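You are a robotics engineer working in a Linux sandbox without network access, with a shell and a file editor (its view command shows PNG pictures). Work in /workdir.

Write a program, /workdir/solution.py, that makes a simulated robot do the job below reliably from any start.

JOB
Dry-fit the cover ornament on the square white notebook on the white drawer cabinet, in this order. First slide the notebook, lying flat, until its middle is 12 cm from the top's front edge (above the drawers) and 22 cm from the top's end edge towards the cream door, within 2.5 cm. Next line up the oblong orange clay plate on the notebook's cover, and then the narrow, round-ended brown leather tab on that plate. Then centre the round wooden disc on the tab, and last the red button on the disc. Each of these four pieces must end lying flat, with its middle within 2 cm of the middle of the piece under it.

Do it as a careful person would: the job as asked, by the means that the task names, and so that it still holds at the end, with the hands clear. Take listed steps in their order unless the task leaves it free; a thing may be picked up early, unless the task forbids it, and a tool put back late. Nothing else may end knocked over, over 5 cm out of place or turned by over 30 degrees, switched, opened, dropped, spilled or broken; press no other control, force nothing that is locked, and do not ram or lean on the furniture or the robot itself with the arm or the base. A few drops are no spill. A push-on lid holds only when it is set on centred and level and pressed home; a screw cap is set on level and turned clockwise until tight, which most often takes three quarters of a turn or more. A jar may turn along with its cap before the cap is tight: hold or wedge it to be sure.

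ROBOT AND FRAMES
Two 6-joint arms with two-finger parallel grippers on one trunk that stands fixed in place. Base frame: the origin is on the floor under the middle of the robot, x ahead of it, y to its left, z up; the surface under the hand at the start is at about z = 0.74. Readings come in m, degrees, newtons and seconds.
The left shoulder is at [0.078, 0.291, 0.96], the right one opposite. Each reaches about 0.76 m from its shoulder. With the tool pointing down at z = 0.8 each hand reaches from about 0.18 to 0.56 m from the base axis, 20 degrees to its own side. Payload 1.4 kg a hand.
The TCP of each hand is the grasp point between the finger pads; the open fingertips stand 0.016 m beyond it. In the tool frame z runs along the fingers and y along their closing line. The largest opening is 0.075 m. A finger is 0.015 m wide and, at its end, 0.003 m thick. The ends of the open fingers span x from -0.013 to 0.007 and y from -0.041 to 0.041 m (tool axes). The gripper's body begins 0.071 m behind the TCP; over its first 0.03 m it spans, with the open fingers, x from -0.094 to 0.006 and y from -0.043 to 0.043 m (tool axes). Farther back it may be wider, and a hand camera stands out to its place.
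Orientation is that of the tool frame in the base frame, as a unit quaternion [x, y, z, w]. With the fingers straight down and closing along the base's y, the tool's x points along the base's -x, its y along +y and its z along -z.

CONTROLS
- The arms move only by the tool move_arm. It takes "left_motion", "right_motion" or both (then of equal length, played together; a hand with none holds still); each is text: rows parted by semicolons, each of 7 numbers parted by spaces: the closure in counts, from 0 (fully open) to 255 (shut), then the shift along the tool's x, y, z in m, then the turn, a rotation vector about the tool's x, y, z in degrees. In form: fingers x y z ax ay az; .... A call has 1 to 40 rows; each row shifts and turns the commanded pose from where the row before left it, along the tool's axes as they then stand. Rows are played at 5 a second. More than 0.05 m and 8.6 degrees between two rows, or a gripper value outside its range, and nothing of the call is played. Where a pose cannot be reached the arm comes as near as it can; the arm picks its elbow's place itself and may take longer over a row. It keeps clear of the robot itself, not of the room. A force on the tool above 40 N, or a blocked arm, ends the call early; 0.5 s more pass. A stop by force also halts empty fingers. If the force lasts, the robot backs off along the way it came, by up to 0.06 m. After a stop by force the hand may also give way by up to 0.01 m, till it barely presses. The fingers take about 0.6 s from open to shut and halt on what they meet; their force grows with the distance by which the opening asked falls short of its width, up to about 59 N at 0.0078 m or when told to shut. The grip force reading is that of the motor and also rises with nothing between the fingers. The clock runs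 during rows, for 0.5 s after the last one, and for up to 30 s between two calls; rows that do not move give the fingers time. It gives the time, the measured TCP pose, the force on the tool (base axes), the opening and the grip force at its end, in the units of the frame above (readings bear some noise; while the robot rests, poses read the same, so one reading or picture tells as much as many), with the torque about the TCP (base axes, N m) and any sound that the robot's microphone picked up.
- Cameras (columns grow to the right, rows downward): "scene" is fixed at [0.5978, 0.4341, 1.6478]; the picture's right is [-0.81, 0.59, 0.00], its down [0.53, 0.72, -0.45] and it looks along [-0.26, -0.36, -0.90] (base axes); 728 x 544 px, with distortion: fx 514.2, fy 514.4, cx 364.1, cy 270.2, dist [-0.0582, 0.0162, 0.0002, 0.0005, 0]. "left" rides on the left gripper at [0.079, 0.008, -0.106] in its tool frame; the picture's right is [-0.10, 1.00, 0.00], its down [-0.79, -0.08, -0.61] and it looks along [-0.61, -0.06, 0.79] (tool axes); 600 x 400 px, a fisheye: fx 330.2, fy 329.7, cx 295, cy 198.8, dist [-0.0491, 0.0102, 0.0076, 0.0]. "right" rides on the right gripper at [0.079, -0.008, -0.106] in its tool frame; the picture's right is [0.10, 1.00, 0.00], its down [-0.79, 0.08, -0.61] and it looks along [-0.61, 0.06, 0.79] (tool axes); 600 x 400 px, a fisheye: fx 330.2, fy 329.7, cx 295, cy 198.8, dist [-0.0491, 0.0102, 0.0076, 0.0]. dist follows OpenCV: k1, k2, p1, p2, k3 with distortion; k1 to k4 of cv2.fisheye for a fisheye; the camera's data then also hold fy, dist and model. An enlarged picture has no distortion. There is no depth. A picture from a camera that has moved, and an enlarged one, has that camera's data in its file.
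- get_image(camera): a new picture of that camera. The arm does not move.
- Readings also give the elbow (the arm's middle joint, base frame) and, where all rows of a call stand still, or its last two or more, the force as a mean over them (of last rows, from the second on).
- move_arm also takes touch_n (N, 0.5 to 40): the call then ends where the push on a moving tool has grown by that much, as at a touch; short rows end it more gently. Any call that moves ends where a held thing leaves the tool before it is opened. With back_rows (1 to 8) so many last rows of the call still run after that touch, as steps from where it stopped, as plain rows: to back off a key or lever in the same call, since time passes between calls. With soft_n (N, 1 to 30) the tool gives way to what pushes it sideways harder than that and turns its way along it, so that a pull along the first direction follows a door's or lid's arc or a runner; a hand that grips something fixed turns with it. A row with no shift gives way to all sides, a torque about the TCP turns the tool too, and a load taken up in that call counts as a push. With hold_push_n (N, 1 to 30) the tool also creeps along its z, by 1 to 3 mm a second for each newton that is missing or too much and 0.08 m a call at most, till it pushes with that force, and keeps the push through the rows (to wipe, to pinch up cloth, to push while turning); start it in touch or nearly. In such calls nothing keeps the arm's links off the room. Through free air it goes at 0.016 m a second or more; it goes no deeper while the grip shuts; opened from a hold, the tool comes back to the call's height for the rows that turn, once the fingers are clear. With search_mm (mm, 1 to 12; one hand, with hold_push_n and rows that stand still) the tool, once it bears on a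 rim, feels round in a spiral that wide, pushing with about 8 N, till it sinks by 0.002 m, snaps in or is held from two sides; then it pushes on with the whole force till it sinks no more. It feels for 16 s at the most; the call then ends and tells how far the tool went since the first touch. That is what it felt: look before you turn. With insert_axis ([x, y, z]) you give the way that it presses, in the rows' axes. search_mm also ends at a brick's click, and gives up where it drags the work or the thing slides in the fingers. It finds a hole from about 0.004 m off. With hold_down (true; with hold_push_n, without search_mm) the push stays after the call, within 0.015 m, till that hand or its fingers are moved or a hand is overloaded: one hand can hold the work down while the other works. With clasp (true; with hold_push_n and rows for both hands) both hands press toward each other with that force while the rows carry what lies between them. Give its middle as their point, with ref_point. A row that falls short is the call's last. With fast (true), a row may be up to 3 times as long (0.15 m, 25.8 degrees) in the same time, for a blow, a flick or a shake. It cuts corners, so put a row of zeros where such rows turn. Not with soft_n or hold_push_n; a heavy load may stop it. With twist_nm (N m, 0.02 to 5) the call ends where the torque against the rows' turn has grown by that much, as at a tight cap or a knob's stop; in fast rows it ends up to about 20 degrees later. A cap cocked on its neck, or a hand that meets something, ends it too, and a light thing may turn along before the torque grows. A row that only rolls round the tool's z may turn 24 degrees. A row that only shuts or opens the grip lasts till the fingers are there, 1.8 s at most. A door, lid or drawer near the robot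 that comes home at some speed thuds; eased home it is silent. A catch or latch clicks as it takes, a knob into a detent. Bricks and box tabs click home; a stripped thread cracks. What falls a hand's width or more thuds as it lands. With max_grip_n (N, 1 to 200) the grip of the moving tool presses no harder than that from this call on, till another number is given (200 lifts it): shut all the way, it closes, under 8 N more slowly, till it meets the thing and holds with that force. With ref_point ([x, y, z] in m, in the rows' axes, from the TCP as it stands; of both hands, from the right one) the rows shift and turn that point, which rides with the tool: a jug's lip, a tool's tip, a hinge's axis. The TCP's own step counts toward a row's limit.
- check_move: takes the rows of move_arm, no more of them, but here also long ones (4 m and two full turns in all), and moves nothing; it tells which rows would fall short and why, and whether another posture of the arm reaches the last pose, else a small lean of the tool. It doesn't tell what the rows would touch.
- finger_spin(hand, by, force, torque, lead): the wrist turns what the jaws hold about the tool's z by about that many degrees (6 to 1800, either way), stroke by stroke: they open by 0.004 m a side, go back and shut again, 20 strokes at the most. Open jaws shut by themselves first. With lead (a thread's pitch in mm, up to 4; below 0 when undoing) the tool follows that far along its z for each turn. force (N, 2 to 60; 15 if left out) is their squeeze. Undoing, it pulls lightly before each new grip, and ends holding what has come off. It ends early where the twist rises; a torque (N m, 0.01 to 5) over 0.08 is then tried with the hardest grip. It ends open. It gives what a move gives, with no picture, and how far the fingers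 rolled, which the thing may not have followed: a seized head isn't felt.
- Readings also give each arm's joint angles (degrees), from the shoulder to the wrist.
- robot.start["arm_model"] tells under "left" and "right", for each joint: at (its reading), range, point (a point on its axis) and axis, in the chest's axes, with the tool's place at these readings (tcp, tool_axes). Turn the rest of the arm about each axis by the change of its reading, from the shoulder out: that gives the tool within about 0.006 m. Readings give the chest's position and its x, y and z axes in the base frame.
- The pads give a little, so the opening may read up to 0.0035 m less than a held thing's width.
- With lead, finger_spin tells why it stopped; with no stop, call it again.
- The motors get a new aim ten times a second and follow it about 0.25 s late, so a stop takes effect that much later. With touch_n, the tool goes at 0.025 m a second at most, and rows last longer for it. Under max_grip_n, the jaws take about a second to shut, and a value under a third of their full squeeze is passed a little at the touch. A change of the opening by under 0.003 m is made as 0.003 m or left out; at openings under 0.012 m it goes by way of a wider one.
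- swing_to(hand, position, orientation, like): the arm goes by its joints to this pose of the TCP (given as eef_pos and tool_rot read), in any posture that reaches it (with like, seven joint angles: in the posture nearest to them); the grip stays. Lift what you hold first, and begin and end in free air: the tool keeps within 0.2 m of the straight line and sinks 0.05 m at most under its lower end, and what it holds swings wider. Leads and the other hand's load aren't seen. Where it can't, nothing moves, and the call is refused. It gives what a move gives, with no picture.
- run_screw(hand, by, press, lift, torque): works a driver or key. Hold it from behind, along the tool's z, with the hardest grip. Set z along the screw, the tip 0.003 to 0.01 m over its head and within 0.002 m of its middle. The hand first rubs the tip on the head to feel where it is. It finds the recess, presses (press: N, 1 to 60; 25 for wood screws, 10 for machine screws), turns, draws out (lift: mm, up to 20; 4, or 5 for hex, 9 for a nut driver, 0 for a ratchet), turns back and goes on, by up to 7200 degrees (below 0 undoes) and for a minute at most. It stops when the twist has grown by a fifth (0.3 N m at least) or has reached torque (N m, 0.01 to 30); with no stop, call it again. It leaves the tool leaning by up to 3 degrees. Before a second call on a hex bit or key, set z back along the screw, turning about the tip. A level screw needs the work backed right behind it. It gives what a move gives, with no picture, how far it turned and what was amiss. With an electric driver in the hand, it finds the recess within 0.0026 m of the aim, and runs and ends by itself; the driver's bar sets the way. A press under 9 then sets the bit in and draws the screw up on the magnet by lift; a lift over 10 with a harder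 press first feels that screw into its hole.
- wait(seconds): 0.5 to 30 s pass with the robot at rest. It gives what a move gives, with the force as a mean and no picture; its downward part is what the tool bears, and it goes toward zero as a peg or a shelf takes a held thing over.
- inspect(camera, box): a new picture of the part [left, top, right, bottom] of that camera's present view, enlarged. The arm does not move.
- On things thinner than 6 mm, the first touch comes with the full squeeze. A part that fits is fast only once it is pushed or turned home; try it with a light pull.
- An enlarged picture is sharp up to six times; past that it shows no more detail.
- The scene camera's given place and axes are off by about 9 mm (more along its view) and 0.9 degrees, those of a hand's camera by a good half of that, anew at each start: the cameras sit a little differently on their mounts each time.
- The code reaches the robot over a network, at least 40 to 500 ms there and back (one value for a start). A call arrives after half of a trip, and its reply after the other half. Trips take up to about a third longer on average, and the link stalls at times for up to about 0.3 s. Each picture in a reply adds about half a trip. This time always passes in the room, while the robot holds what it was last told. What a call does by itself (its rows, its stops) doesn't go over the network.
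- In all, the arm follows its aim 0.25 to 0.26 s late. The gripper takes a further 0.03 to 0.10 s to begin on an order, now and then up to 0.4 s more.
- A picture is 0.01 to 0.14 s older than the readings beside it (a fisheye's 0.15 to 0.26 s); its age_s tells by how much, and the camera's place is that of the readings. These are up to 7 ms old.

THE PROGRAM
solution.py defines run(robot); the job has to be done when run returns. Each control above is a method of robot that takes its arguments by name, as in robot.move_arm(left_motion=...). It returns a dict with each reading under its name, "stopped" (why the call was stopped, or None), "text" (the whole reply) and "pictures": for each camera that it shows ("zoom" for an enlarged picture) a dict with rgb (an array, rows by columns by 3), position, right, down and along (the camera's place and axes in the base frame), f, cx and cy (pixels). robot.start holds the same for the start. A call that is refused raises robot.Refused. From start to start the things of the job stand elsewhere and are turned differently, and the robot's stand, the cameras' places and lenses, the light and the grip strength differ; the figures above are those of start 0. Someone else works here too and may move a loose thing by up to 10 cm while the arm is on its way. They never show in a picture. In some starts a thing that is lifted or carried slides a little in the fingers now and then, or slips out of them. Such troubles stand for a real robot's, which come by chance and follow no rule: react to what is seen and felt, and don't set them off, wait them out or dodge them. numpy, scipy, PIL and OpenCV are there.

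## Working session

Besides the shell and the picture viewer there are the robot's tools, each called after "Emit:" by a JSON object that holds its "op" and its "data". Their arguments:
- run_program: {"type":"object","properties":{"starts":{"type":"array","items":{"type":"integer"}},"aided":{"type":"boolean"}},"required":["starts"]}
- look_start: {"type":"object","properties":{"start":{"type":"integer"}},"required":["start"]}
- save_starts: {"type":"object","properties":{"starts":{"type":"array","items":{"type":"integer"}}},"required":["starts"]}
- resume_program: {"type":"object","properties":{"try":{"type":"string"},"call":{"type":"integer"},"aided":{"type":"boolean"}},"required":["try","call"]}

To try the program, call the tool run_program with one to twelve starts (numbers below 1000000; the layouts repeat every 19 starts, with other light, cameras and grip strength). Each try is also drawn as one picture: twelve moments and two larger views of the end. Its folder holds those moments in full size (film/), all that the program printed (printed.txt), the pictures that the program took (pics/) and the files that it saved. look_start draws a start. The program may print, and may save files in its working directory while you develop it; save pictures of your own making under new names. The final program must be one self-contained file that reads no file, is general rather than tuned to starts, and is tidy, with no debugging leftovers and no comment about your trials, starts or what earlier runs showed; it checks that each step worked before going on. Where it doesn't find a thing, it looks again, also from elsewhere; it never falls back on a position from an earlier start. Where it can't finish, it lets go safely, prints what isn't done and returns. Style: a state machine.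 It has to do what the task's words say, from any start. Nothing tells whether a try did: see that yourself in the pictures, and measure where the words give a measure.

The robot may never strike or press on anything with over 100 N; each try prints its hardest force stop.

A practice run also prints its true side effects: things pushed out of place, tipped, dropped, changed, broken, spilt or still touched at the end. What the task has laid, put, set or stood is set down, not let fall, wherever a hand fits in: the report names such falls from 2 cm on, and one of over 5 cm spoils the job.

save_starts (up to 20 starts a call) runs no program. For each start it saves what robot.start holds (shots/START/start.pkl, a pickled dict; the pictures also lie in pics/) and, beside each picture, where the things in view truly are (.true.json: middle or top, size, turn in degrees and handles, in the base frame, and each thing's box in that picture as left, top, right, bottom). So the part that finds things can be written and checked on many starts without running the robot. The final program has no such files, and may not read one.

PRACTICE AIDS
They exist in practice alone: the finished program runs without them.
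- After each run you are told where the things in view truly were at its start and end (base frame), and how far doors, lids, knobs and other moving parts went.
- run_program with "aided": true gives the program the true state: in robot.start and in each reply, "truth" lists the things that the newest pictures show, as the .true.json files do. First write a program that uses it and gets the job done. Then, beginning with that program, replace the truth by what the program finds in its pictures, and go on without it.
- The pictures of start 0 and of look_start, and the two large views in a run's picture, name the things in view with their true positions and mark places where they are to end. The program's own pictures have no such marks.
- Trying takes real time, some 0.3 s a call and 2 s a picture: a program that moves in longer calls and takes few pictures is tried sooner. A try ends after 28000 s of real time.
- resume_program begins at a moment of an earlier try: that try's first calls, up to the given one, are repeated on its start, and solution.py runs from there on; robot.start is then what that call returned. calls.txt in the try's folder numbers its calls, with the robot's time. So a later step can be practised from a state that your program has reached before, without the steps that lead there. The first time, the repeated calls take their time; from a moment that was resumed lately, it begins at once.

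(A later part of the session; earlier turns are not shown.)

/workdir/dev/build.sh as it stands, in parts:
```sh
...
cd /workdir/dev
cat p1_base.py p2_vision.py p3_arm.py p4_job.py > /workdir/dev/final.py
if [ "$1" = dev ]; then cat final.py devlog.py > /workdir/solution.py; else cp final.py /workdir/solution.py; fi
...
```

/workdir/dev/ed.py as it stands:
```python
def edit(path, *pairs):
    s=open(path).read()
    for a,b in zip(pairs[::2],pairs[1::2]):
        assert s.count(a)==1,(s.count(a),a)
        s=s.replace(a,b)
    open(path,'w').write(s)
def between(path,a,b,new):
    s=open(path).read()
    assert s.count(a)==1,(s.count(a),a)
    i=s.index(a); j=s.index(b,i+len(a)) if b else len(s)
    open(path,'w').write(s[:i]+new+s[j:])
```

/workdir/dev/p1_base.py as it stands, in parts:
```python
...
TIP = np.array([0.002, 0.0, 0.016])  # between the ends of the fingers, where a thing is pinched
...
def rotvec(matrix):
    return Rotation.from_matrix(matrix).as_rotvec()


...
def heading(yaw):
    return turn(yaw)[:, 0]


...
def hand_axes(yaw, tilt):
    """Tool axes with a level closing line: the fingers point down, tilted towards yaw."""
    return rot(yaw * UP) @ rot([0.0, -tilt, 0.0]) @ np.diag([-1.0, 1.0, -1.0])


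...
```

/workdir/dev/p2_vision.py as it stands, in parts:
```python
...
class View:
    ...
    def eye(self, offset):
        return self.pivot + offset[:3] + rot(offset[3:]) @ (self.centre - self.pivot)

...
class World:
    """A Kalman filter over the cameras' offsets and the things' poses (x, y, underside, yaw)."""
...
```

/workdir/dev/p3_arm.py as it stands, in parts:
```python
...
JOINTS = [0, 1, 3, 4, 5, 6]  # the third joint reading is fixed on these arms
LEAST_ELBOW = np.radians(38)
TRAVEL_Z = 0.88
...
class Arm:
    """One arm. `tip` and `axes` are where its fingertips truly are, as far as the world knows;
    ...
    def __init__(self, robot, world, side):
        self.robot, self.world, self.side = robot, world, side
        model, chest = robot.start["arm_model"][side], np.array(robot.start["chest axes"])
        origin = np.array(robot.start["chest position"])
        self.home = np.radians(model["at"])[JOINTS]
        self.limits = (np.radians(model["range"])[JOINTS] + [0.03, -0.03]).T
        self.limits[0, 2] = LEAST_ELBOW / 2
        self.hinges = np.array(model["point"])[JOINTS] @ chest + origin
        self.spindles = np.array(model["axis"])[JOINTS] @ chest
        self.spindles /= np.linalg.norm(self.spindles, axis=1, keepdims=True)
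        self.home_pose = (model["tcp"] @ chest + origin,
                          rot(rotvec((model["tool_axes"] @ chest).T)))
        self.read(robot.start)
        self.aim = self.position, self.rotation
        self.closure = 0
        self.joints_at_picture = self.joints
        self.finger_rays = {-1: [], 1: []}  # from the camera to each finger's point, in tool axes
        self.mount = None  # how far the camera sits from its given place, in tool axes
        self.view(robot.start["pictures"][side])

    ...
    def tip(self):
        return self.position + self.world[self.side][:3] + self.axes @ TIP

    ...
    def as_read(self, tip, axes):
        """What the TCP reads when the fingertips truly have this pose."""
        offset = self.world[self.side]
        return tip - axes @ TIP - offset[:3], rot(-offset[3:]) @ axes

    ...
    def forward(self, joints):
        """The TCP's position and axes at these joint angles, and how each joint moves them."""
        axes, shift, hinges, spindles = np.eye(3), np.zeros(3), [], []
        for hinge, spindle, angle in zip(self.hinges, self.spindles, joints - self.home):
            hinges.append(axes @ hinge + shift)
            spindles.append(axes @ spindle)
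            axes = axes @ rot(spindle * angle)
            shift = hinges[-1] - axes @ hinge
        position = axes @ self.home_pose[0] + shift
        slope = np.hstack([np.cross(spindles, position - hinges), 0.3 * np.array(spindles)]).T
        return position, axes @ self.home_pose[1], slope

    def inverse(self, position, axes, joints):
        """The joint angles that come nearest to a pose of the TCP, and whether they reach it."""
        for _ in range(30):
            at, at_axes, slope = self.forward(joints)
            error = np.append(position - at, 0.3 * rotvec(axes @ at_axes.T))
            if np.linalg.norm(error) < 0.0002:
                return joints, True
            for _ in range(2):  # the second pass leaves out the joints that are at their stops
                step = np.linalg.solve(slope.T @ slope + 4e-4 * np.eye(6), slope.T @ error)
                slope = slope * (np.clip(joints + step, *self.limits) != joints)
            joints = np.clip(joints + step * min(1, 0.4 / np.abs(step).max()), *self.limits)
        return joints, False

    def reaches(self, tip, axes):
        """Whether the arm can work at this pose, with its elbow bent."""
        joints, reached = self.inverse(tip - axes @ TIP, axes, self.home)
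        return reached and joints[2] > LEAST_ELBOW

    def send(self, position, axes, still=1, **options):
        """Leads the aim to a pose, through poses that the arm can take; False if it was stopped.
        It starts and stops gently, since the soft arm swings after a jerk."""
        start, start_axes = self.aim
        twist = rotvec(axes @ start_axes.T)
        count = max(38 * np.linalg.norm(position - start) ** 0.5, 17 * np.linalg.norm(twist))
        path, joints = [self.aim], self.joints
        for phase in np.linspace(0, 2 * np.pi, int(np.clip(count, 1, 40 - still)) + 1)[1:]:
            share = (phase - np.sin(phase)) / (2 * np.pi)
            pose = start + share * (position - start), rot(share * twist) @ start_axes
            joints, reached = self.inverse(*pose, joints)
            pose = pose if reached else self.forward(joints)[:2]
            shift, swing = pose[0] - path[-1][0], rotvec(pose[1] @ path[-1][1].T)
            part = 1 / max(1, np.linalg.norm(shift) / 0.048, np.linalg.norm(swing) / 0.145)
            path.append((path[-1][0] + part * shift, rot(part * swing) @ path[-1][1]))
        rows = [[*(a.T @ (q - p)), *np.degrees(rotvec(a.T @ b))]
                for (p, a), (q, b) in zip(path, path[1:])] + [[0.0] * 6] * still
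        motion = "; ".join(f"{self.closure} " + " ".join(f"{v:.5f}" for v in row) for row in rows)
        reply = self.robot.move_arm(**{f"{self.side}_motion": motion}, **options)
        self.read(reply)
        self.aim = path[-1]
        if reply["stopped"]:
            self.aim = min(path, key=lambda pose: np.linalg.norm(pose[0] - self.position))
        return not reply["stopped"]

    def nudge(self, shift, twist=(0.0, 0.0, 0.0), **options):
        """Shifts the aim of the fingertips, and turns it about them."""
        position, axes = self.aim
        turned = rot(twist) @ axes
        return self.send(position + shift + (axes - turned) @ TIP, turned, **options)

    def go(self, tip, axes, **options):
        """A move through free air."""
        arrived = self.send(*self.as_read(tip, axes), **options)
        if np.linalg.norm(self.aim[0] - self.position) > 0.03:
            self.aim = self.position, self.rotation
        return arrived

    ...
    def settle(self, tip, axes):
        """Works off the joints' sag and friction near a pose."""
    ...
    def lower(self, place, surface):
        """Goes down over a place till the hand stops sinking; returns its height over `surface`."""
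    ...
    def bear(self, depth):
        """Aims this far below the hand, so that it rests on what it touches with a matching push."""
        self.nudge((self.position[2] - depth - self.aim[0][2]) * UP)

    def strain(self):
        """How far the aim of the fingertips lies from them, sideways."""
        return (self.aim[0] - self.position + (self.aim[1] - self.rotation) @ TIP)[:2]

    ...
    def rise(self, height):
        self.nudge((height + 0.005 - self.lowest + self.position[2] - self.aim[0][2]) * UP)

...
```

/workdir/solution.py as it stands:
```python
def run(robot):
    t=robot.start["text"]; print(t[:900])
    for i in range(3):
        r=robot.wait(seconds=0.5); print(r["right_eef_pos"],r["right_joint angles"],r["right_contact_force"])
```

```bash
cd /workdir/dev; cat > t_drag.py <<'E'

np.set_printoptions(precision=1, suppress=True, linewidth=200)
class P:
    def __init__(s,r): s._r=r; s.start=r.start
    def __getattr__(s,n):
        def g(**k): s.last=getattr(s._r,n)(**k); return s.last
        return g
def run(robot):
    import pickle
    robot=P(robot); st=dict(robot.start)
    w=World()
    Arm.view=lambda s,p=None: None
    if 'arm_model' not in st: print('no model',list(st)); return
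    robot.start['pictures']=dict(left=None)
    a=Arm(robot,w,'left')
    def nb():
        t=[t for t in robot._r.get_image(camera='scene')['truth'] if t['name']=='notebook']
        t=t or [t for t in robot._r.get_image(camera='left')['truth'] if t['name']=='notebook']
        return np.array(t[0]['centre'][:2])
    f=open('t.txt','w')
    for depth,tilt,d in ((.026,0,(-.83,-.55)),(.045,0,(-.83,-.55)),(.045,0,(.83,.55)),(.06,0,(-.83,-.55)),(.045,20,(.83,.55)),(.026,20,(-.83,-.55)),(.045,20,(-.83,-.55)),(.045,0,(.83,.55))):
        n0=nb(); ax=hand_axes(np.radians(-30),np.radians(tilt)); pl=n0-.01*heading(-.5)
        a.go(np.append(pl,.80),ax); a.settle(np.append(pl,.78),ax); a.lower(pl,.76); a.bear(depth); t0=a.tip
        F0=robot.last['left_contact_force']; sh=.03*np.array(d); goal=t0[:2]+sh; o=''
        for k in range(9):
            rest=goal-a.tip[:2]
            if rest@np.array(d)<.003 or np.linalg.norm(a.strain())>.13: break
            a.nudge([*(.025*np.array(d)),0]); o+=' %s'%np.array(robot.last['left_contact_force']).round()
        s=a.strain(); t1=a.tip; a.nudge([*-a.strain(),0]); a.rise(.81)
        print('depth',depth,'tilt',tilt,d,'F0',F0[2],'strain',s*1000,'finger',(t1-t0)*1000,'notebook',(nb()-n0)*1000,o[-52:],file=f,flush=True)
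E
python - <<'E'
from ed import *
edit('p3_arm.py','self.limits[0, 2] = LEAST_ELBOW / 2','self.limits[0, 2] = LEAST_ELBOW',
'LEAST_ELBOW = np.radians(38)','LEAST_ELBOW = np.radians(40)  # a straighter arm follows its aim badly',
'0.3 * np.array(spindles)','0.12 * np.array(spindles)','0.3 * rotvec(axes @ at_axes.T)','0.12 * rotvec(axes @ at_axes.T)','4e-4 * np.eye(6)','2e-4 * np.eye(6)',
'''        """Whether the arm can work at this pose, with its elbow bent."""
        joints, reached = self.inverse(tip - axes @ TIP, axes, self.home)
        return reached and joints[2] > LEAST_ELBOW
''','''        """Whether the arm can work at this pose, with some reach to spare."""
        joints, reached = self.inverse(*self.as_read(tip, axes), self.home)
        return reached and joints[2] > LEAST_ELBOW + np.radians(9)
''',
'''        self.aim = path[-1]
        if reply["stopped"]:
            self.aim = min(path, key=lambda pose: np.linalg.norm(pose[0] - self.position))
''','''        self.aim = (self.position, self.rotation) if reply["stopped"] else path[-1]
''')
E
cat p1_base.py p2_vision.py p3_arm.py t_drag.py > ../solution.py
```

```text
(no output)
```

Emit:
{"op": "resume_program", "data": {"try": "010_start6", "call": 168, "aided": true}}

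```text
start 6: the program ran to its end; ended at 563 s after 152 calls; force stops 0; side effects: none; picture: runs/012_start6/film.png
truly, at the start (base frame, m): notebook middle [0.58, 0.09, 0.75], turned 180.0 degrees; side cabinet top top [0.562, -0.15, 0.74], turned -90.0 degrees; polymer clay slab middle [0.448, -0.111, 0.744], turned 180.0 degrees; stiff leather tab middle [0.498, -0.218, 0.741], turned 180.0 degrees; wooden magnet blank middle [0.597, -0.18, 0.744], turned -102.0 degrees; coat button middle [0.377, 0.142, 0.742], turned 159.0 degrees; typewriter z key middle [0.439, -0.323, 0.766], slid to -0.0 (shut 0.0, open 0.003); typewriter a key middle [0.458, -0.317, 0.772], slid to -0.0 (shut 0.0, open 0.003); typewriter q key middle [0.473, -0.317, 0.778], slid to -0.0 (shut 0.0, open 0.003); typewriter s key middle [0.453, -0.329, 0.772], slid to -0.0 (shut 0.0, open 0.003); typewriter x key middle [0.435, -0.335, 0.766], slid to -0.0 (shut 0.0, open 0.003); typewriter w key middle [0.469, -0.328, 0.778], slid to -0.0 (shut 0.0, open 0.003); typewriter d key middle [0.448, -0.341, 0.772], slid to -0.0 (shut 0.0, open 0.003); typewriter c key middle [0.43, -0.347, 0.766], slid to -0.0 (shut 0.0, open 0.003); typewriter e key middle [0.464, -0.34, 0.778], slid to -0.0 (shut 0.0, open 0.003); typewriter space bar middle [0.413, -0.354, 0.762], slid to -0.0 (shut 0.0, open 0.003)
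truly, at the end (base frame, m): notebook middle [0.54, -0.035, 0.75], turned 174.0 degrees; side cabinet top top [0.562, -0.15, 0.74], turned -90.0 degrees; polymer clay slab middle [0.441, -0.14, 0.744], turned 176.0 degrees; stiff leather tab middle [0.498, -0.218, 0.741], turned 180.0 degrees; wooden magnet blank middle [0.597, -0.18, 0.744], turned -102.0 degrees; coat button middle [0.377, 0.142, 0.742], turned 159.0 degrees; washi drawer middle [0.506, 0.032, 0.61], slid to 0.0 (shut 0.0, open 0.3); typewriter space bar middle [0.413, -0.354, 0.762], slid to -0.0 (shut 0.0, open 0.003); typewriter b key middle [0.42, -0.371, 0.766], slid to -0.0 (shut 0.0, open 0.003); typewriter n key middle [0.415, -0.383, 0.766], slid to -0.0 (shut 0.0, open 0.003); typewriter v key middle [0.425, -0.359, 0.766], slid to -0.0 (shut 0.0, open 0.003); typewriter m key middle [0.411, -0.395, 0.766], slid to -0.0 (shut 0.0, open 0.003); typewriter c key middle [0.43, -0.347, 0.766], slid to -0.0 (shut 0.0, open 0.003); typewriter x key middle [0.435, -0.335, 0.766], slid to -0.0 (shut 0.0, open 0.003); typewriter h key middle [0.434, -0.376, 0.772], slid to -0.0 (shut 0.0, open 0.003); typewriter j key middle [0.429, -0.388, 0.772], slid to -0.0 (shut 0.0, open 0.003)
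truly, parts that move: typewriter z key slides from 0 (shut) to 3 (open) mm: -0 at the start, -0 to -0 on the way, -0 at the end; typewriter a key slides from 0 (shut) to 3 (open) mm: -0 at the start, -0 to -0 on the way, -0 at the end; typewriter q key slides from 0 (shut) to 3 (open) mm: -0 at the start, -0 to -0 on the way, -0 at the end; typewriter s key slides from 0 (shut) to 3 (open) mm: -0 at the start, -0 to -0 on the way, -0 at the end; typewriter x key slides from 0 (shut) to 3 (open) mm: -0 at the start, -0 to -0 on the way, -0 at the end; typewriter w key slides from 0 (shut) to 3 (open) mm: -0 at the start, -0 to -0 on the way, -0 at the end; typewriter d key slides from 0 (shut) to 3 (open) mm: -0 at the start, -0 to -0 on the way, -0 at the end; typewriter c key slides from 0 (shut) to 3 (open) mm: -0 at the start, -0 to -0 on the way, -0 at the end
```

```bash
cat /workdir/runs/012_start6/t.txt
```

```text
depth 0.026 tilt 0 (-0.83, -0.55) F0 9.0 strain [-33.6   0.7] finger [-27.  -38.7  -0.3] notebook [-12. -15.]  [6. 2. 9.] [6. 1. 9.] [6. 2. 7.]
depth 0.045 tilt 0 (-0.83, -0.55) F0 13.9 strain [-43.3  -1.3] finger [-18.9 -36.2  -1.2] notebook [ -9. -19.]  [ 1.  4. 14.] [ 7.  4. 13.] [ 6.  4. 14.]
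depth 0.045 tilt 0 (0.83, 0.55) F0 14.3 strain [17.  31.2] finger [42.9 17.5  1.8] notebook [30. 11.]  [-13.   3.  14.] [-6. -5. 17.] [-6. -4. 14.]
depth 0.06 tilt 0 (-0.83, -0.55) F0 18.6 strain [-50.9   1.8] finger [ -9.7 -39.3  -0.9] notebook [ -4. -27.]  [ 1.  3. 19.] [ 3.  6. 19.] [ 5.  4. 17.]
depth 0.045 tilt 20 (0.83, 0.55) F0 13.8 strain [-4.  29.5] finger [41.5  5.9  0.8] notebook [23.  4.]  [-10.   2.  12.] [-8.  1. 10.]
depth 0.026 tilt 20 (-0.83, -0.55) F0 9.7 strain [-36.5   1.9] finger [-25.8 -39.9  -0.9] notebook [-2. -3.]  [4. 1. 9.] [6. 0. 7.] [ 6. -1.  7.]
depth 0.045 tilt 20 (-0.83, -0.55) F0 14.1 strain [-50.2   7.8] finger [-15.2 -42.8  -0.6] notebook [ -4. -14.]  [ 0.  5. 12.] [ 2.  3. 11.] [6. 2. 9.]
depth 0.045 tilt 0 (0.83, 0.55) F0 13.9 strain [-2.7 29.8] finger [42.1  4.6  0.8] notebook [28.  4.]  [-4. -2. 14.] [-4. -1. 11.]
```

```bash
cd /workdir/dev; wc -l p*.py; cat build.sh; cat p1_base.py
```

```text
  130 p1_base.py
  410 p2_vision.py
  257 p3_arm.py
  513 p4_job.py
 1310 total
#!/bin/bash
cd /workdir/dev
cat p1_base.py p2_vision.py p3_arm.py p4_job.py > /workdir/dev/final.py
if [ "$1" = dev ]; then cat final.py devlog.py > /workdir/solution.py; else cp final.py /workdir/solution.py; fi
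python3 -m py_compile /workdir/solution.py && wc -l final.py && awk 'length>100{print "long line " FNR}' final.py
"""Dry-fit the cover ornament: slide the notebook to its place, then stack the four pieces on it.

World  finds the things by their outlines and keeps one estimate of where they lie and of how far
       each camera, and with it each hand, is from where it is read.
Arm    moves one soft-jointed arm in that corrected frame and finds surfaces by touch.
Job    is the state machine; every step is checked by sight or feel before the next one begins.
"""
from collections import Counter, namedtuple
from enum import Enum, auto

import cv2
import numpy as np
from scipy.spatial.transform import Rotation

# The job. Lengths are in metres and angles in radians, unless a name says degrees.
TOP_Z = 0.74
FROM_FRONT_EDGE, FROM_END_EDGE = 0.12, 0.22
STACK = ("notebook", "plate", "tab", "disc", "button")
PIECES = STACK[1:]
SIDES = ("left", "right")

# A thing is a flat prism with rounded corners. It looks the same when turned by `symmetry_deg`
# (0: round). `hue` and `value` bound its colour, taken relative to the white of the cabinet.
Shape = namedtuple("Shape", "length width radius height symmetry_deg hue value")
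SHAPES = {
    "notebook": Shape(0.160, 0.160, 0.002, 0.020, 90, None, (0.55, 2.0)),
    "plate": Shape(0.070, 0.050, 0.003, 0.008, 180, (9, 27), (0.58, 2.0)),
    "tab": Shape(0.080, 0.032, 0.012, 0.002, 180, (8, 21), (0.10, 0.90)),
    "disc": Shape(0.050, 0.050, 0.025, 0.008, 0, (22, 48), (0.42, 2.0)),
    "button": Shape(0.030, 0.030, 0.015, 0.005, 0, (-12, 6), (0.30, 2.0)),
    "corner": Shape(0.30, 0.30, 0.0, 0.0, 360, None, (0.55, 2.0)),  # of front edge and end edge
}

# The gripper, in tool axes.
MAX_GAP = 0.075
TIP = np.array([0.002, 0.0, 0.016])  # between the ends of the fingers, where a thing is pinched
APEX = np.array([0.006, 0.0022, 0.016])  # a finger's point; its y counts from the pad
UP = np.array([0.0, 0.0, 1.0])


# ---------------------------------------------------------------------------------------------
# Geometry
# ---------------------------------------------------------------------------------------------
def rot(vector):
    return cv2.Rodrigues(np.array(vector, float))[0]


def rotvec(matrix):
    return Rotation.from_matrix(matrix).as_rotvec()


def turn(yaw):
    """The matrix that turns plane vectors by yaw."""
    c, s = np.cos(yaw), np.sin(yaw)
    return np.array([[c, -s], [s, c]])


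def heading(yaw):
    return turn(yaw)[:, 0]


def wrap(angle, period):
    return (angle + period / 2) % period - period / 2


def ramp(value, low, high):
    """0 at low, 1 at high, straight between them."""
    return np.clip((value - low) / (high - low), 0.0, 1.0)


def hand_axes(yaw, tilt):
    """Tool axes with a level closing line: the fingers point down, tilted towards yaw."""
    return rot(yaw * UP) @ rot([0.0, -tilt, 0.0]) @ np.diag([-1.0, 1.0, -1.0])


def outline(name):
    """Points round a thing in its own plane axes, and the outward normal at each."""
    shape = SHAPES[name]
    if name == "corner":
        run = np.linspace(0.01, shape.length, 30)[:, None]
        return (np.vstack([run * [0, -1], run * [1, 0]]),
                np.repeat([[-1.0, 0.0], [0.0, 1.0]], len(run), axis=0))
    step = np.clip(shape.length / 22, 0.0025, 0.006)
    half = np.array([shape.length, shape.width]) / 2 - shape.radius
    points, normals = [], []
    for k, sign in enumerate([(1, 1), (-1, 1), (-1, -1), (1, -1)]):
        count = int(shape.radius * np.pi / 2 / step)
        for i in range(count):
            normals.append(heading((k + (i + 0.5) / count) * np.pi / 2))
            points.append(half * sign + shape.radius * normals[-1])
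        normal, along = turn((k + 1) * np.pi / 2).T
        count = int(2 * half[k % 2] / step)
        for i in range(count):
            normals.append(normal)
            points.append(half * sign + shape.radius * normal
                          + along * 2 * half[k % 2] * (i + 0.5) / count)
    return np.array(points), np.array(normals)


OUTLINES = {name: outline(name) for name in SHAPES}


def placed_outline(name, pose):
    """The outline of a thing at pose (x, y, z of its underside, yaw), in base axes."""
    points, normals = OUTLINES[name]
    turned = turn(pose[3] if SHAPES[name].symmetry_deg else 0.0).T
    return points @ turned + pose[:2], normals @ turned


def distance_to(name, pose, points):
    """How far plane points lie outside a thing's footprint; negative inside it."""
    shape = SHAPES[name]
    half = np.array([shape.length, shape.width]) / 2 - shape.radius
    excess = np.abs((points - pose[:2]) @ turn(pose[3])) - half
    return (np.linalg.norm(np.maximum(excess, 0), axis=-1)
            + np.minimum(excess.max(axis=-1), 0) - shape.radius)


def clearance(name, pose, places, other, other_pose):
    """The room between two things, for each of the places that the first one's middle may take."""
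    points = placed_outline(other, other_pose)[0] - (places - pose[:2])[..., None, :]
    return np.minimum(distance_to(name, pose, points).min(axis=-1),
                      distance_to(other, other_pose, places))


def grid_round(middle, half, step):
    xs, ys = (step * np.arange(-round(h / step), round(h / step) + 1) for h in half)
    return middle + np.stack(np.meshgrid(xs, ys, indexing="ij"), axis=-1)
```

```bash
cd /workdir/dev; cat p2_vision.py
```

```text
# ---------------------------------------------------------------------------------------------
# Seeing
# ---------------------------------------------------------------------------------------------
CELL = 0.002  # grid of the coarse search
DIRECTIONS = 16
SEARCH_MIDDLE, SEARCH_HALF = np.array([0.50, -0.08]), np.array([0.27, 0.46])

# Edge points of one thing in one picture: their indices in its outline, their heights above its
# underside, their pixels and their normals in the picture.
Marks = namedtuple("Marks", "index height pixels normals")
# A sighting is `sure` if it shows so much of a thing that it counts against what was known before.
Sighting = namedtuple("Sighting", "pose marks sure")


def sample(image, pixels, border=0.0):
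    pixels = pixels.astype(np.float32)
    return cv2.remap(image, pixels[..., 0], pixels[..., 1], cv2.INTER_LINEAR, borderValue=border)


def contrast(name, inside, outside):
    """The step in Lab colour across an edge, in units of a clear edge of that thing."""
    step = inside - outside
    if name == "notebook":  # lighter and less pink than its sides, its shadow and the cabinet
        return (step[..., 0] - step[..., 1]) / 3.0
    return np.sqrt(np.square(step).sum(axis=-1)) / (18.0 if name == "corner" else 14.0)


class View:
    """One picture with its camera. An `offset` shifts that camera and turns it about `pivot`."""

    def __init__(self, picture, camera, pivot=None):
        self.picture, self.camera = picture, camera
        self.centre = np.array(picture["position"], float)
        self.pivot = self.centre.copy() if pivot is None else pivot
        self.axes = rot(rotvec(np.array([picture[k] for k in ("right", "down", "along")]).T))
        self.focal = np.array([picture["f"], picture.get("fy", picture["f"])])
        self.middle = np.array([picture["cx"], picture["cy"]])
        self.dist = np.array(picture.get("dist", np.zeros(5)), float)
        rgb = cv2.GaussianBlur(picture["rgb"].astype(np.float32), (0, 0), 0.8)
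        rgb /= self.white(rgb)
        self.lab = cv2.cvtColor(np.clip(0.8 * rgb, 0, 1), cv2.COLOR_RGB2Lab)
        hue, self.saturation, self.value = cv2.split(cv2.cvtColor(rgb, cv2.COLOR_RGB2HSV))
        self.hue = wrap(hue, 360)
        robot = ((self.value < 0.45) & (self.saturation * self.value < 0.11)
                 & (self.saturation < 0.6)).astype(np.uint8)
        robot = cv2.morphologyEx(robot, cv2.MORPH_OPEN, np.ones((5, 5)))
        self.hidden = cv2.dilate(robot, np.ones((5, 5))).astype(np.float32)

    def white(self, rgb):
        """The colour of the cabinet's top in this picture."""
        spots = np.mgrid[0.33:0.70:0.01, -0.30:0.20:0.01, TOP_Z:TOP_Z + 0.5].reshape(3, -1).T
        colours = sample(rgb, self.project(spots, np.zeros(6))[None])[0]
        colours = colours[colours.min(axis=1) > np.maximum(0.65 * colours.max(axis=1), 70)]
        if len(colours) < 30:
            return np.percentile(rgb.reshape(-1, 3), 90, axis=0).astype(np.float32) + 1
        light = colours.sum(axis=1)
        return np.median(colours[light >= np.median(light)], axis=0)

    def eye(self, offset):
        return self.pivot + offset[:3] + rot(offset[3:]) @ (self.centre - self.pivot)

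    def project(self, points, offset):
        local = (points - self.eye(offset)) @ (rot(offset[3:]) @ self.axes)
        across = np.maximum(np.hypot(local[..., 0], local[..., 1]), 1e-9)
        angle, k = np.minimum(np.arctan2(across, local[..., 2]), 1.4), self.dist
        if self.picture.get("model") == "fisheye":
            radius = angle * np.polyval([*k[3::-1], 1.0], angle ** 2)
        else:
            radius = np.tan(angle) * np.polyval([k[4], k[1], k[0], 1.0], np.tan(angle) ** 2)
        return local[..., :2] * (radius / across)[..., None] * self.focal + self.middle

    def fisheye_ray(self, pixel):
        plane = (pixel - self.middle) / self.focal
        angle = radius = np.linalg.norm(plane)
        for _ in range(8):
            angle = radius / np.polyval([*self.dist[3::-1], 1.0], angle ** 2)
        return self.axes @ np.append(np.sin(angle) * plane / radius, np.cos(angle))

    def likeness(self, name):
        """For each pixel, from 0 to 1: could it be the colour of this thing?"""
        shape = SHAPES[name]
        low, high = shape.value
        fit = ramp(self.value, low - 0.1, low) * ramp(self.value, high + 0.08, high)
        if shape.hue is None:
            return fit * ramp(self.saturation, 0.30, 0.18)
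        low, high = shape.hue
        return (fit * ramp(self.saturation, 0.15, 0.30)
                * ramp(self.hue, low - 5, low) * ramp(self.hue, high + 5, high))

    def hide(self, name, pose, offset):
        """Masks a thing, so that the edges it covers don't count against the things under it."""
        points = placed_outline(name, pose)[0]
        solid = np.vstack([np.insert(points, 2, pose[2] + h, axis=1)
                           for h in (0.0, SHAPES[name].height)])
        hull = cv2.convexHull(self.project(solid, offset).round().astype(np.int32))
        cv2.fillConvexPoly(self.hidden, hull, 1.0)

    def edge_levels(self, name, points, normals, offset):
        """The height at which each outline point shows as an edge, and whether it shows at all."""
        facing = ((self.eye(offset)[:2] - points) * normals).sum(axis=-1)
        if name == "corner":  # the top's edges stand out only against the floor beyond them
            return np.zeros(facing.shape), facing < -0.02
        own_sides = name in ("plate", "button")  # their sides have the colour of their faces
        height = np.where(own_sides & (facing > 0), 0.0, SHAPES[name].height)
        return height, np.ones(facing.shape, bool)

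    def match(self, name, offset, middle, half, z, yaws):
        """The pose within `half` of `middle`, at height z, where the outline meets most edges."""
        points, normals = OUTLINES[name]
        pad = int(np.linalg.norm(points, axis=1).max() / CELL) + 2
        nx, ny = (np.asarray(half) / CELL).astype(int)
        grid = grid_round(middle, (CELL * (nx + pad), CELL * (ny + pad)), CELL)
        stack = np.dstack([self.lab, self.likeness(name)])
        layers = {}
        for height in {0.0, SHAPES[name].height}:
            pixels = self.project(np.insert(grid, 2, z + height, axis=2), offset)
            layers[height] = (cv2.GaussianBlur(sample(stack, pixels), (0, 0), 0.6),
                              sample(self.hidden, pixels, 1.0))
        span = 1.6 if name in PIECES else 2.3
        votes = np.zeros((DIRECTIONS, *grid.shape[:2]), np.float32)
        for k in range(DIRECTIONS):
            normal = heading(2 * np.pi * k / DIRECTIONS)
            heights, shown = self.edge_levels(name, grid, normal, offset)
            for height, (colour, hidden) in layers.items():
                use = shown & (heights == height)
                if use.any():
                    inside, outside = (self.shifted(colour, s * normal) for s in (-span, span))
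                    use &= sum(self.shifted(hidden, s * normal) for s in (-span, span)) < 0.2
                    edge = ramp(contrast(name, inside[..., :3], outside[..., :3]), 0.25, 1.0)
                    votes[k] += use * (inside[..., 3] * edge - 0.35)
        best, best_pose = 0.0, None
        for yaw in yaws:
            cells = np.round(points @ turn(yaw).T / CELL).astype(int) + pad
            angles = np.arctan2(normals[:, 1], normals[:, 0]) + yaw
            bins = np.round(angles * DIRECTIONS / (2 * np.pi)).astype(int) % DIRECTIONS
            score = np.zeros((2 * nx + 1, 2 * ny + 1), np.float32)
            for (i, j), k in zip(cells, bins):
                score += votes[k, i:i + 2 * nx + 1, j:j + 2 * ny + 1]
            score = cv2.GaussianBlur(score, (0, 0), 0.8) / len(points)
            if score.max() > best:
                i, j = np.unravel_index(score.argmax(), score.shape)
                best, best_pose = score.max(), np.array([*grid[i + pad, j + pad], z, yaw])
        return best, best_pose

    @staticmethod
    def shifted(layer, cells):
        matrix = np.array([[1.0, 0.0, -cells[1]], [0.0, 1.0, -cells[0]]])
        return cv2.warpAffine(layer, matrix, layer.shape[1::-1], borderMode=cv2.BORDER_REPLICATE)

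    def marks(self, name, pose, offset, reach):
        """The edges within `reach` of the outline, and how many outline points are in sight."""
        points, normals = placed_outline(name, pose)
        height, shown = self.edge_levels(name, points, normals, offset)
        pixels, out, along = (
            self.project(np.column_stack([points + step, pose[2] + height]), offset)
            for step in (0.0, 0.001 * normals, 0.001 * normals @ turn(np.pi / 2)))
        along = along - pixels
        along /= np.maximum(np.linalg.norm(along, axis=1, keepdims=True), 1e-9)
        across = along @ turn(np.pi / 2)
        per_mm = ((out - pixels) * across).sum(axis=1)
        across *= np.sign(per_mm)[:, None]
        limit = np.maximum(np.abs(per_mm) * reach * 1000, 2.0)[:, None]
        steps = np.arange(-15.0, 15.1, 0.5)
        lines = pixels[:, None] + steps[:, None] * across[:, None]
        lab = np.mean([sample(self.lab, lines + s * along[:, None]) for s in (-2, 0, 2)], axis=0)
        hidden = sample(self.hidden, lines, 1.0) > 0.1
        near = np.abs(steps) <= limit
        shown &= ~(hidden & (np.abs(steps) <= 3)).any(axis=1)
        inside = np.roll(sample(self.likeness(name), lines), 5, axis=1)
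        sharp, clear = (contrast(name, np.roll(lab, n, axis=1), np.roll(lab, -n, axis=1)) * inside
                        for n in (2, 4))
        usable = near & (np.abs(steps) <= 12) & ~hidden & ~np.roll(hidden, -4, axis=1)
        peaks = usable & (sharp >= np.roll(sharp, 1, axis=1)) & (sharp >= np.roll(sharp, -1, axis=1))
        score = peaks * np.sqrt(np.maximum(sharp, 0)) * np.exp(-0.7 * (steps / limit) ** 2)
        rows, best = np.arange(len(points)), score.argmax(axis=1)
        index = np.flatnonzero(shown & (score[rows, best] > 0) & (clear[rows, best] > 0.45))
        before, peak, after = (sharp[index, best[index] + i] for i in (-1, 0, 1))
        shift = steps[best[index]] + 0.25 * (before - after) / (before - 2 * peak + after - 1e-6)
        found = pixels[index] + shift[:, None] * across[index]
        return Marks(index, height[index], found, across[index]), shown.sum()

    def misfit(self, name, marks, pose, offset):
        """How far the outline lies from its marks, in units of an edge's usual error."""
        points = placed_outline(name, pose)[0][marks.index]
        points = np.column_stack([points, pose[2] + marks.height])
        usual = np.hypot(0.85, 0.00045 * self.focal[0] / np.linalg.norm(points - self.centre, axis=1))
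        return ((self.project(points, offset) - marks.pixels) * marks.normals).sum(axis=1) / usual

    def finger_point(self, near):
        """The pixel of the finger's point near a pixel, if it stands out against a light ground."""
        scale, size = 3, np.array([61, 71])
        patch = cv2.getRectSubPix(self.value, tuple(size), tuple(near))
        patch = cv2.resize(patch, None, fx=scale, fy=scale)
        dark, light = np.percentile(patch, [5, 75])
        labels = cv2.connectedComponents((patch < (dark + light) / 2).astype(np.uint8))[1]
        low = labels[-1][labels[-1] > 0]
        if light - dark < 0.4 or len(low) == 0:
            return None
        ys, xs = np.nonzero(labels == np.bincount(low).argmax())
        top = ys.min()
        width = np.count_nonzero(ys == top + 8 * scale) / scale
        if top < 3 * scale or not 5 < width < 14:
            return None
        point = np.array([xs[ys < top + 2 * scale].mean(), top])
        return near + (point - 1) / scale - (size - 1) / 2


class World:
    """A Kalman filter over the cameras' offsets and the things' poses (x, y, underside, yaw)."""

    ANYWHERE = (0.05, 0.05, 0.0003, 0.5)

    def __init__(self):
        self.slot, size = {}, 0
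        for name in (*SIDES, "scene", *SHAPES):
            self.slot[name] = slice(size, size + (4 if name in SHAPES else 6))
            size = self.slot[name].stop
        self.mean, self.cov = np.zeros(size), np.eye(size) * 1e-8
        for side in SIDES:
            self.loosen(side, [0.006] * 3 + [0.05] * 3)
        self.loosen("scene", [0.012] * 3 + [0.016] * 3)
        self.known = {}  # for each thing with a known place, how often it has been seen there

    def __getitem__(self, name):
        return self.mean[self.slot[name]].copy()

    def loosen(self, name, sigma):
        self.cov[self.slot[name], self.slot[name]] += np.diag(np.square(sigma))

    def put(self, name, pose, sigma=0.01):
        """Notes that a thing has been brought to about this pose."""
        self.mean, self.cov = self.reset(self.mean, self.cov, name, pose,
                                         [sigma, sigma, 0.0003, 10 * sigma])
        self.known[name] = 1

    def forget(self, name):
        self.known.pop(name, None)

    def reset(self, mean, cov, name, pose, sigma):
        mean, cov, slot = mean.copy(), cov.copy(), self.slot[name]
        cov[slot, :] = cov[:, slot] = 0.0
        mean[slot], cov[slot, slot] = pose, np.diag(np.square(sigma))
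        return mean, cov

    def upper_face(self, name):
        return self[name][2] + SHAPES[name].height

    def resting_height(self, name, place):
        """The height of what a thing with its middle at this place lies on."""
        earlier = STACK[:STACK.index(name)] if name in STACK else ()
        return max([TOP_Z] + [self.upper_face(other) for other in earlier if other in self.known
                              and distance_to(other, self[other], place) < 0])

    def riders(self, name):
        """The pieces that lie on a thing."""
        return [other for other in STACK[STACK.index(name) + 1:] if other in self.known
                and distance_to(name, self[name], self[other][:2]) < 0]

    def inside_top(self, points):
        """How far plane points lie inside the top's front edge and end edge."""
        corner = self["corner"]
        return ((points - corner[:2]) @ turn(corner[3]) * [1, -1]).min(axis=-1)

    def observe(self, view, wanted=()):
        """Takes in a picture and returns the things seen; `wanted` ones are sought all over it."""
        for name in set(self.known) - {"corner"}:
            self.loosen(name, [0.0004, 0.0004, 0.0, 0.004])
        sightings = {}
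        for name in (*STACK[::-1], "corner"):
            found = self.find_near(view, name, self[name]) if name in self.known else None
            if name in wanted and not (found and found.sure):
                found = self.find_anywhere(view, name) or found
            if found:
                sightings[name] = found
            if name in STACK and (found or name in self.known):
                view.hide(name, found.pose if found else self[name], self[view.camera])
        seen = self.fuse(view, sightings)
        for name in PIECES:
            pose = self[name]
            z = self.resting_height(name, pose[:2])
            if name in self.known and abs(z - pose[2]) > 0.0015:
                self.put(name, [*pose[:2], z, pose[3]], sigma=0.004)
        return seen

    def find_near(self, view, name, pose, held=False):
        spread = np.sqrt(np.diag(self.cov))
        camera, own = spread[self.slot[view.camera]], spread[self.slot[name]]
        lever = np.linalg.norm(pose[:3] - view.pivot)
        doubt = np.linalg.norm([camera[:3].max(), lever * camera[3:].max(), own[:2].max()])
        half = min(0.008 + 2 * doubt, 0.06)
        count = 0 if SHAPES[name].symmetry_deg == 0 else 2 if own[3] < 0.05 else 5
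        yaws = pose[3] + np.radians(4 if name in PIECES else 2.5) * np.arange(-count, count + 1)
        guess = view.match(name, self[view.camera], pose[:2], [half, half], pose[2], yaws)[1]
        return self.refine(view, name, guess, held)

    def find_anywhere(self, view, name):
        offset, symmetry = self[view.camera], SHAPES[name].symmetry_deg
        step = 7.5 if name in PIECES else 3.0
        yaws = np.radians(np.arange(-15, 16, step) if name == "corner"
                          else np.arange(-symmetry / 2, symmetry / 2, step) if symmetry else [0.0])
        guesses = [view.match(name, offset, SEARCH_MIDDLE, SEARCH_HALF, TOP_Z, yaws)]
        if name in PIECES and "notebook" in self.known:
            guesses.append(view.match(name, offset, self["notebook"][:2], [0.08, 0.08],
                                      self.upper_face("notebook") + 0.004, yaws))
        for score, guess in sorted(guesses, key=lambda g: -g[0]):
            if score > 0:
                place, z = self.landing(name, view.eye(offset), guess)
                guess = view.match(name, offset, place, [0.012, 0.012], z, yaws)[1]
                found = self.refine(view, name, guess)
                if found and found.sure and self.on_cabinet(view, name, found.pose):
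                    return found
        return None

    def landing(self, name, eye, pose):
        """Where a thing comes to rest on its line of sight from `eye`: its place and its height."""
        line = pose[:3] + SHAPES[name].height * UP - eye
        for z in sorted({TOP_Z, *(self.upper_face(n) for n in self.known)}, reverse=True):
            place = (eye + line * (z + SHAPES[name].height - eye[2]) / line[2])[:2]
            if self.resting_height(name, place) >= z:
                break
        return place, self.resting_height(name, place)

    def on_cabinet(self, view, name, pose):
        """Whether a thing at this pose lies on the cabinet, with its white round it."""
        if name == "corner":
            return True
        if "corner" in self.known and self.inside_top(pose[:2]) < -0.02:
            return False
        points, normals = placed_outline(name, pose)
        pixels = view.project(np.insert(points + 0.02 * normals, 2, TOP_Z, axis=1),
                              self[view.camera])[None]
        return pose[2] > TOP_Z + 0.01 or sample(view.likeness("corner"), pixels).mean() > 0.35

    def refine(self, view, name, guess, held=False):
        """Fits one thing to the picture from a guess; returns the sighting if it is a sound one."""
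        if guess is None:
            return None
        prior = self.reset(self.mean, self.cov, name, guess, [0.02, 0.02, 0.002, 0.3])
        if held:  # it moves with the camera, so it says nothing about where that is
            prior = self.reset(*prior, view.camera, self[view.camera], [1e-4] * 6)
        state, slot, camera = prior[0], self.slot[name], self.slot[view.camera]
        for reach in (0.005, 0.003, 0.002, 0.002):
            marks, in_sight = view.marks(name, state[slot], state[camera], reach)
            if len(marks.index) < 10:
                return None
            state = self.solve(view, {name: marks}, *prior, state, spread=reach * 500)[0]
        good = np.abs(view.misfit(name, marks, state[slot], state[camera])) < 1.3
        marks = Marks(*(column[good] for column in marks))
        normals = OUTLINES[name][1]
        weakest_way = np.linalg.eigvalsh(normals[marks.index].T @ normals[marks.index])[0]
        if (in_sight < 0.35 * len(normals) or weakest_way < 0.08 * len(normals)
                or good.sum() < (0.72 if name in PIECES else 0.55) * in_sight):
            return None
        pose = state[slot].copy()
        pose[2] = pose[2] if held else guess[2]
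        return Sighting(pose, marks, good.sum() >= (0.5 if name == "corner" else 0.66) * len(normals))

    def solve(self, view, marks, mean, cov, state, spread=np.inf):
        """Gauss-Newton over prior and marks: the new state, its information and its cost."""
        prior = np.linalg.inv(cov)
        for _ in range(3):
            information, pull = prior.copy(), prior @ (mean - state)
            cost = (state - mean) @ prior @ (state - mean)
            for name, found in marks.items():
                index = np.r_[self.slot[name], self.slot[view.camera]]
                trials = state[index] + 1e-5 * np.eye(11, 10, -1)
                error, *moved = (view.misfit(name, found, x[:4], x[4:]) for x in trials)
                slope = (np.array(moved) - error).T / 1e-5
                weight = 12.0 / len(error) / (1 + (error / spread) ** 2)
                information[np.ix_(index, index)] += slope.T @ (weight[:, None] * slope)
                pull[index] -= slope.T @ (weight * error)
                cost += 12.0 * np.mean(np.square(error))
            state = state + np.linalg.solve(information, pull)
        return state, information, cost

    def fuse(self, view, sightings):
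        """Updates the filter and returns the sightings that it took. Where one doesn't fit, the
        thing is taken to have been moved if the sighting is sure; if not, that is dropped."""
        start = self.mean.copy()
        for name, found in sightings.items():
            period, yaw = np.radians(SHAPES[name].symmetry_deg), self.slot[name].stop - 1
            old_turn = wrap(self.mean[yaw] - found.pose[3], period) if period else 0.0
            self.mean[yaw], start[self.slot[name]] = found.pose[3] + old_turn, found.pose

        def taken(odd):
            return {name for name, found in sightings.items() if found.sure or name not in odd}

        def attempt(odd):
            prior = self.mean, self.cov
            for name in odd & taken(odd):
                prior = self.reset(*prior, name, sightings[name].pose, self.ANYWHERE)
            marks = {name: sightings[name].marks for name in sorted(taken(odd))}
            return self.solve(view, marks, *prior, start)

        odd = set(sightings) - set(self.known)
        result = attempt(odd)
        while result[2] > 24 and set(sightings) - odd:
            options = {name: attempt(odd | {name}) for name in sorted(set(sightings) - odd)}
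            name = min(options, key=lambda n: options[n][2] + 8 * sightings[n].sure
                       + 30 * (n == "corner" and sightings[n].sure))
            if options[name][2] > result[2] - 20:
                break
            odd.add(name)
            result = options[name]
        self.mean, self.cov = result[0], np.linalg.inv(result[1])
        for name in taken(odd):
            self.known[name] = 1 if name in odd else self.known[name] + 1
        return taken(odd)
```

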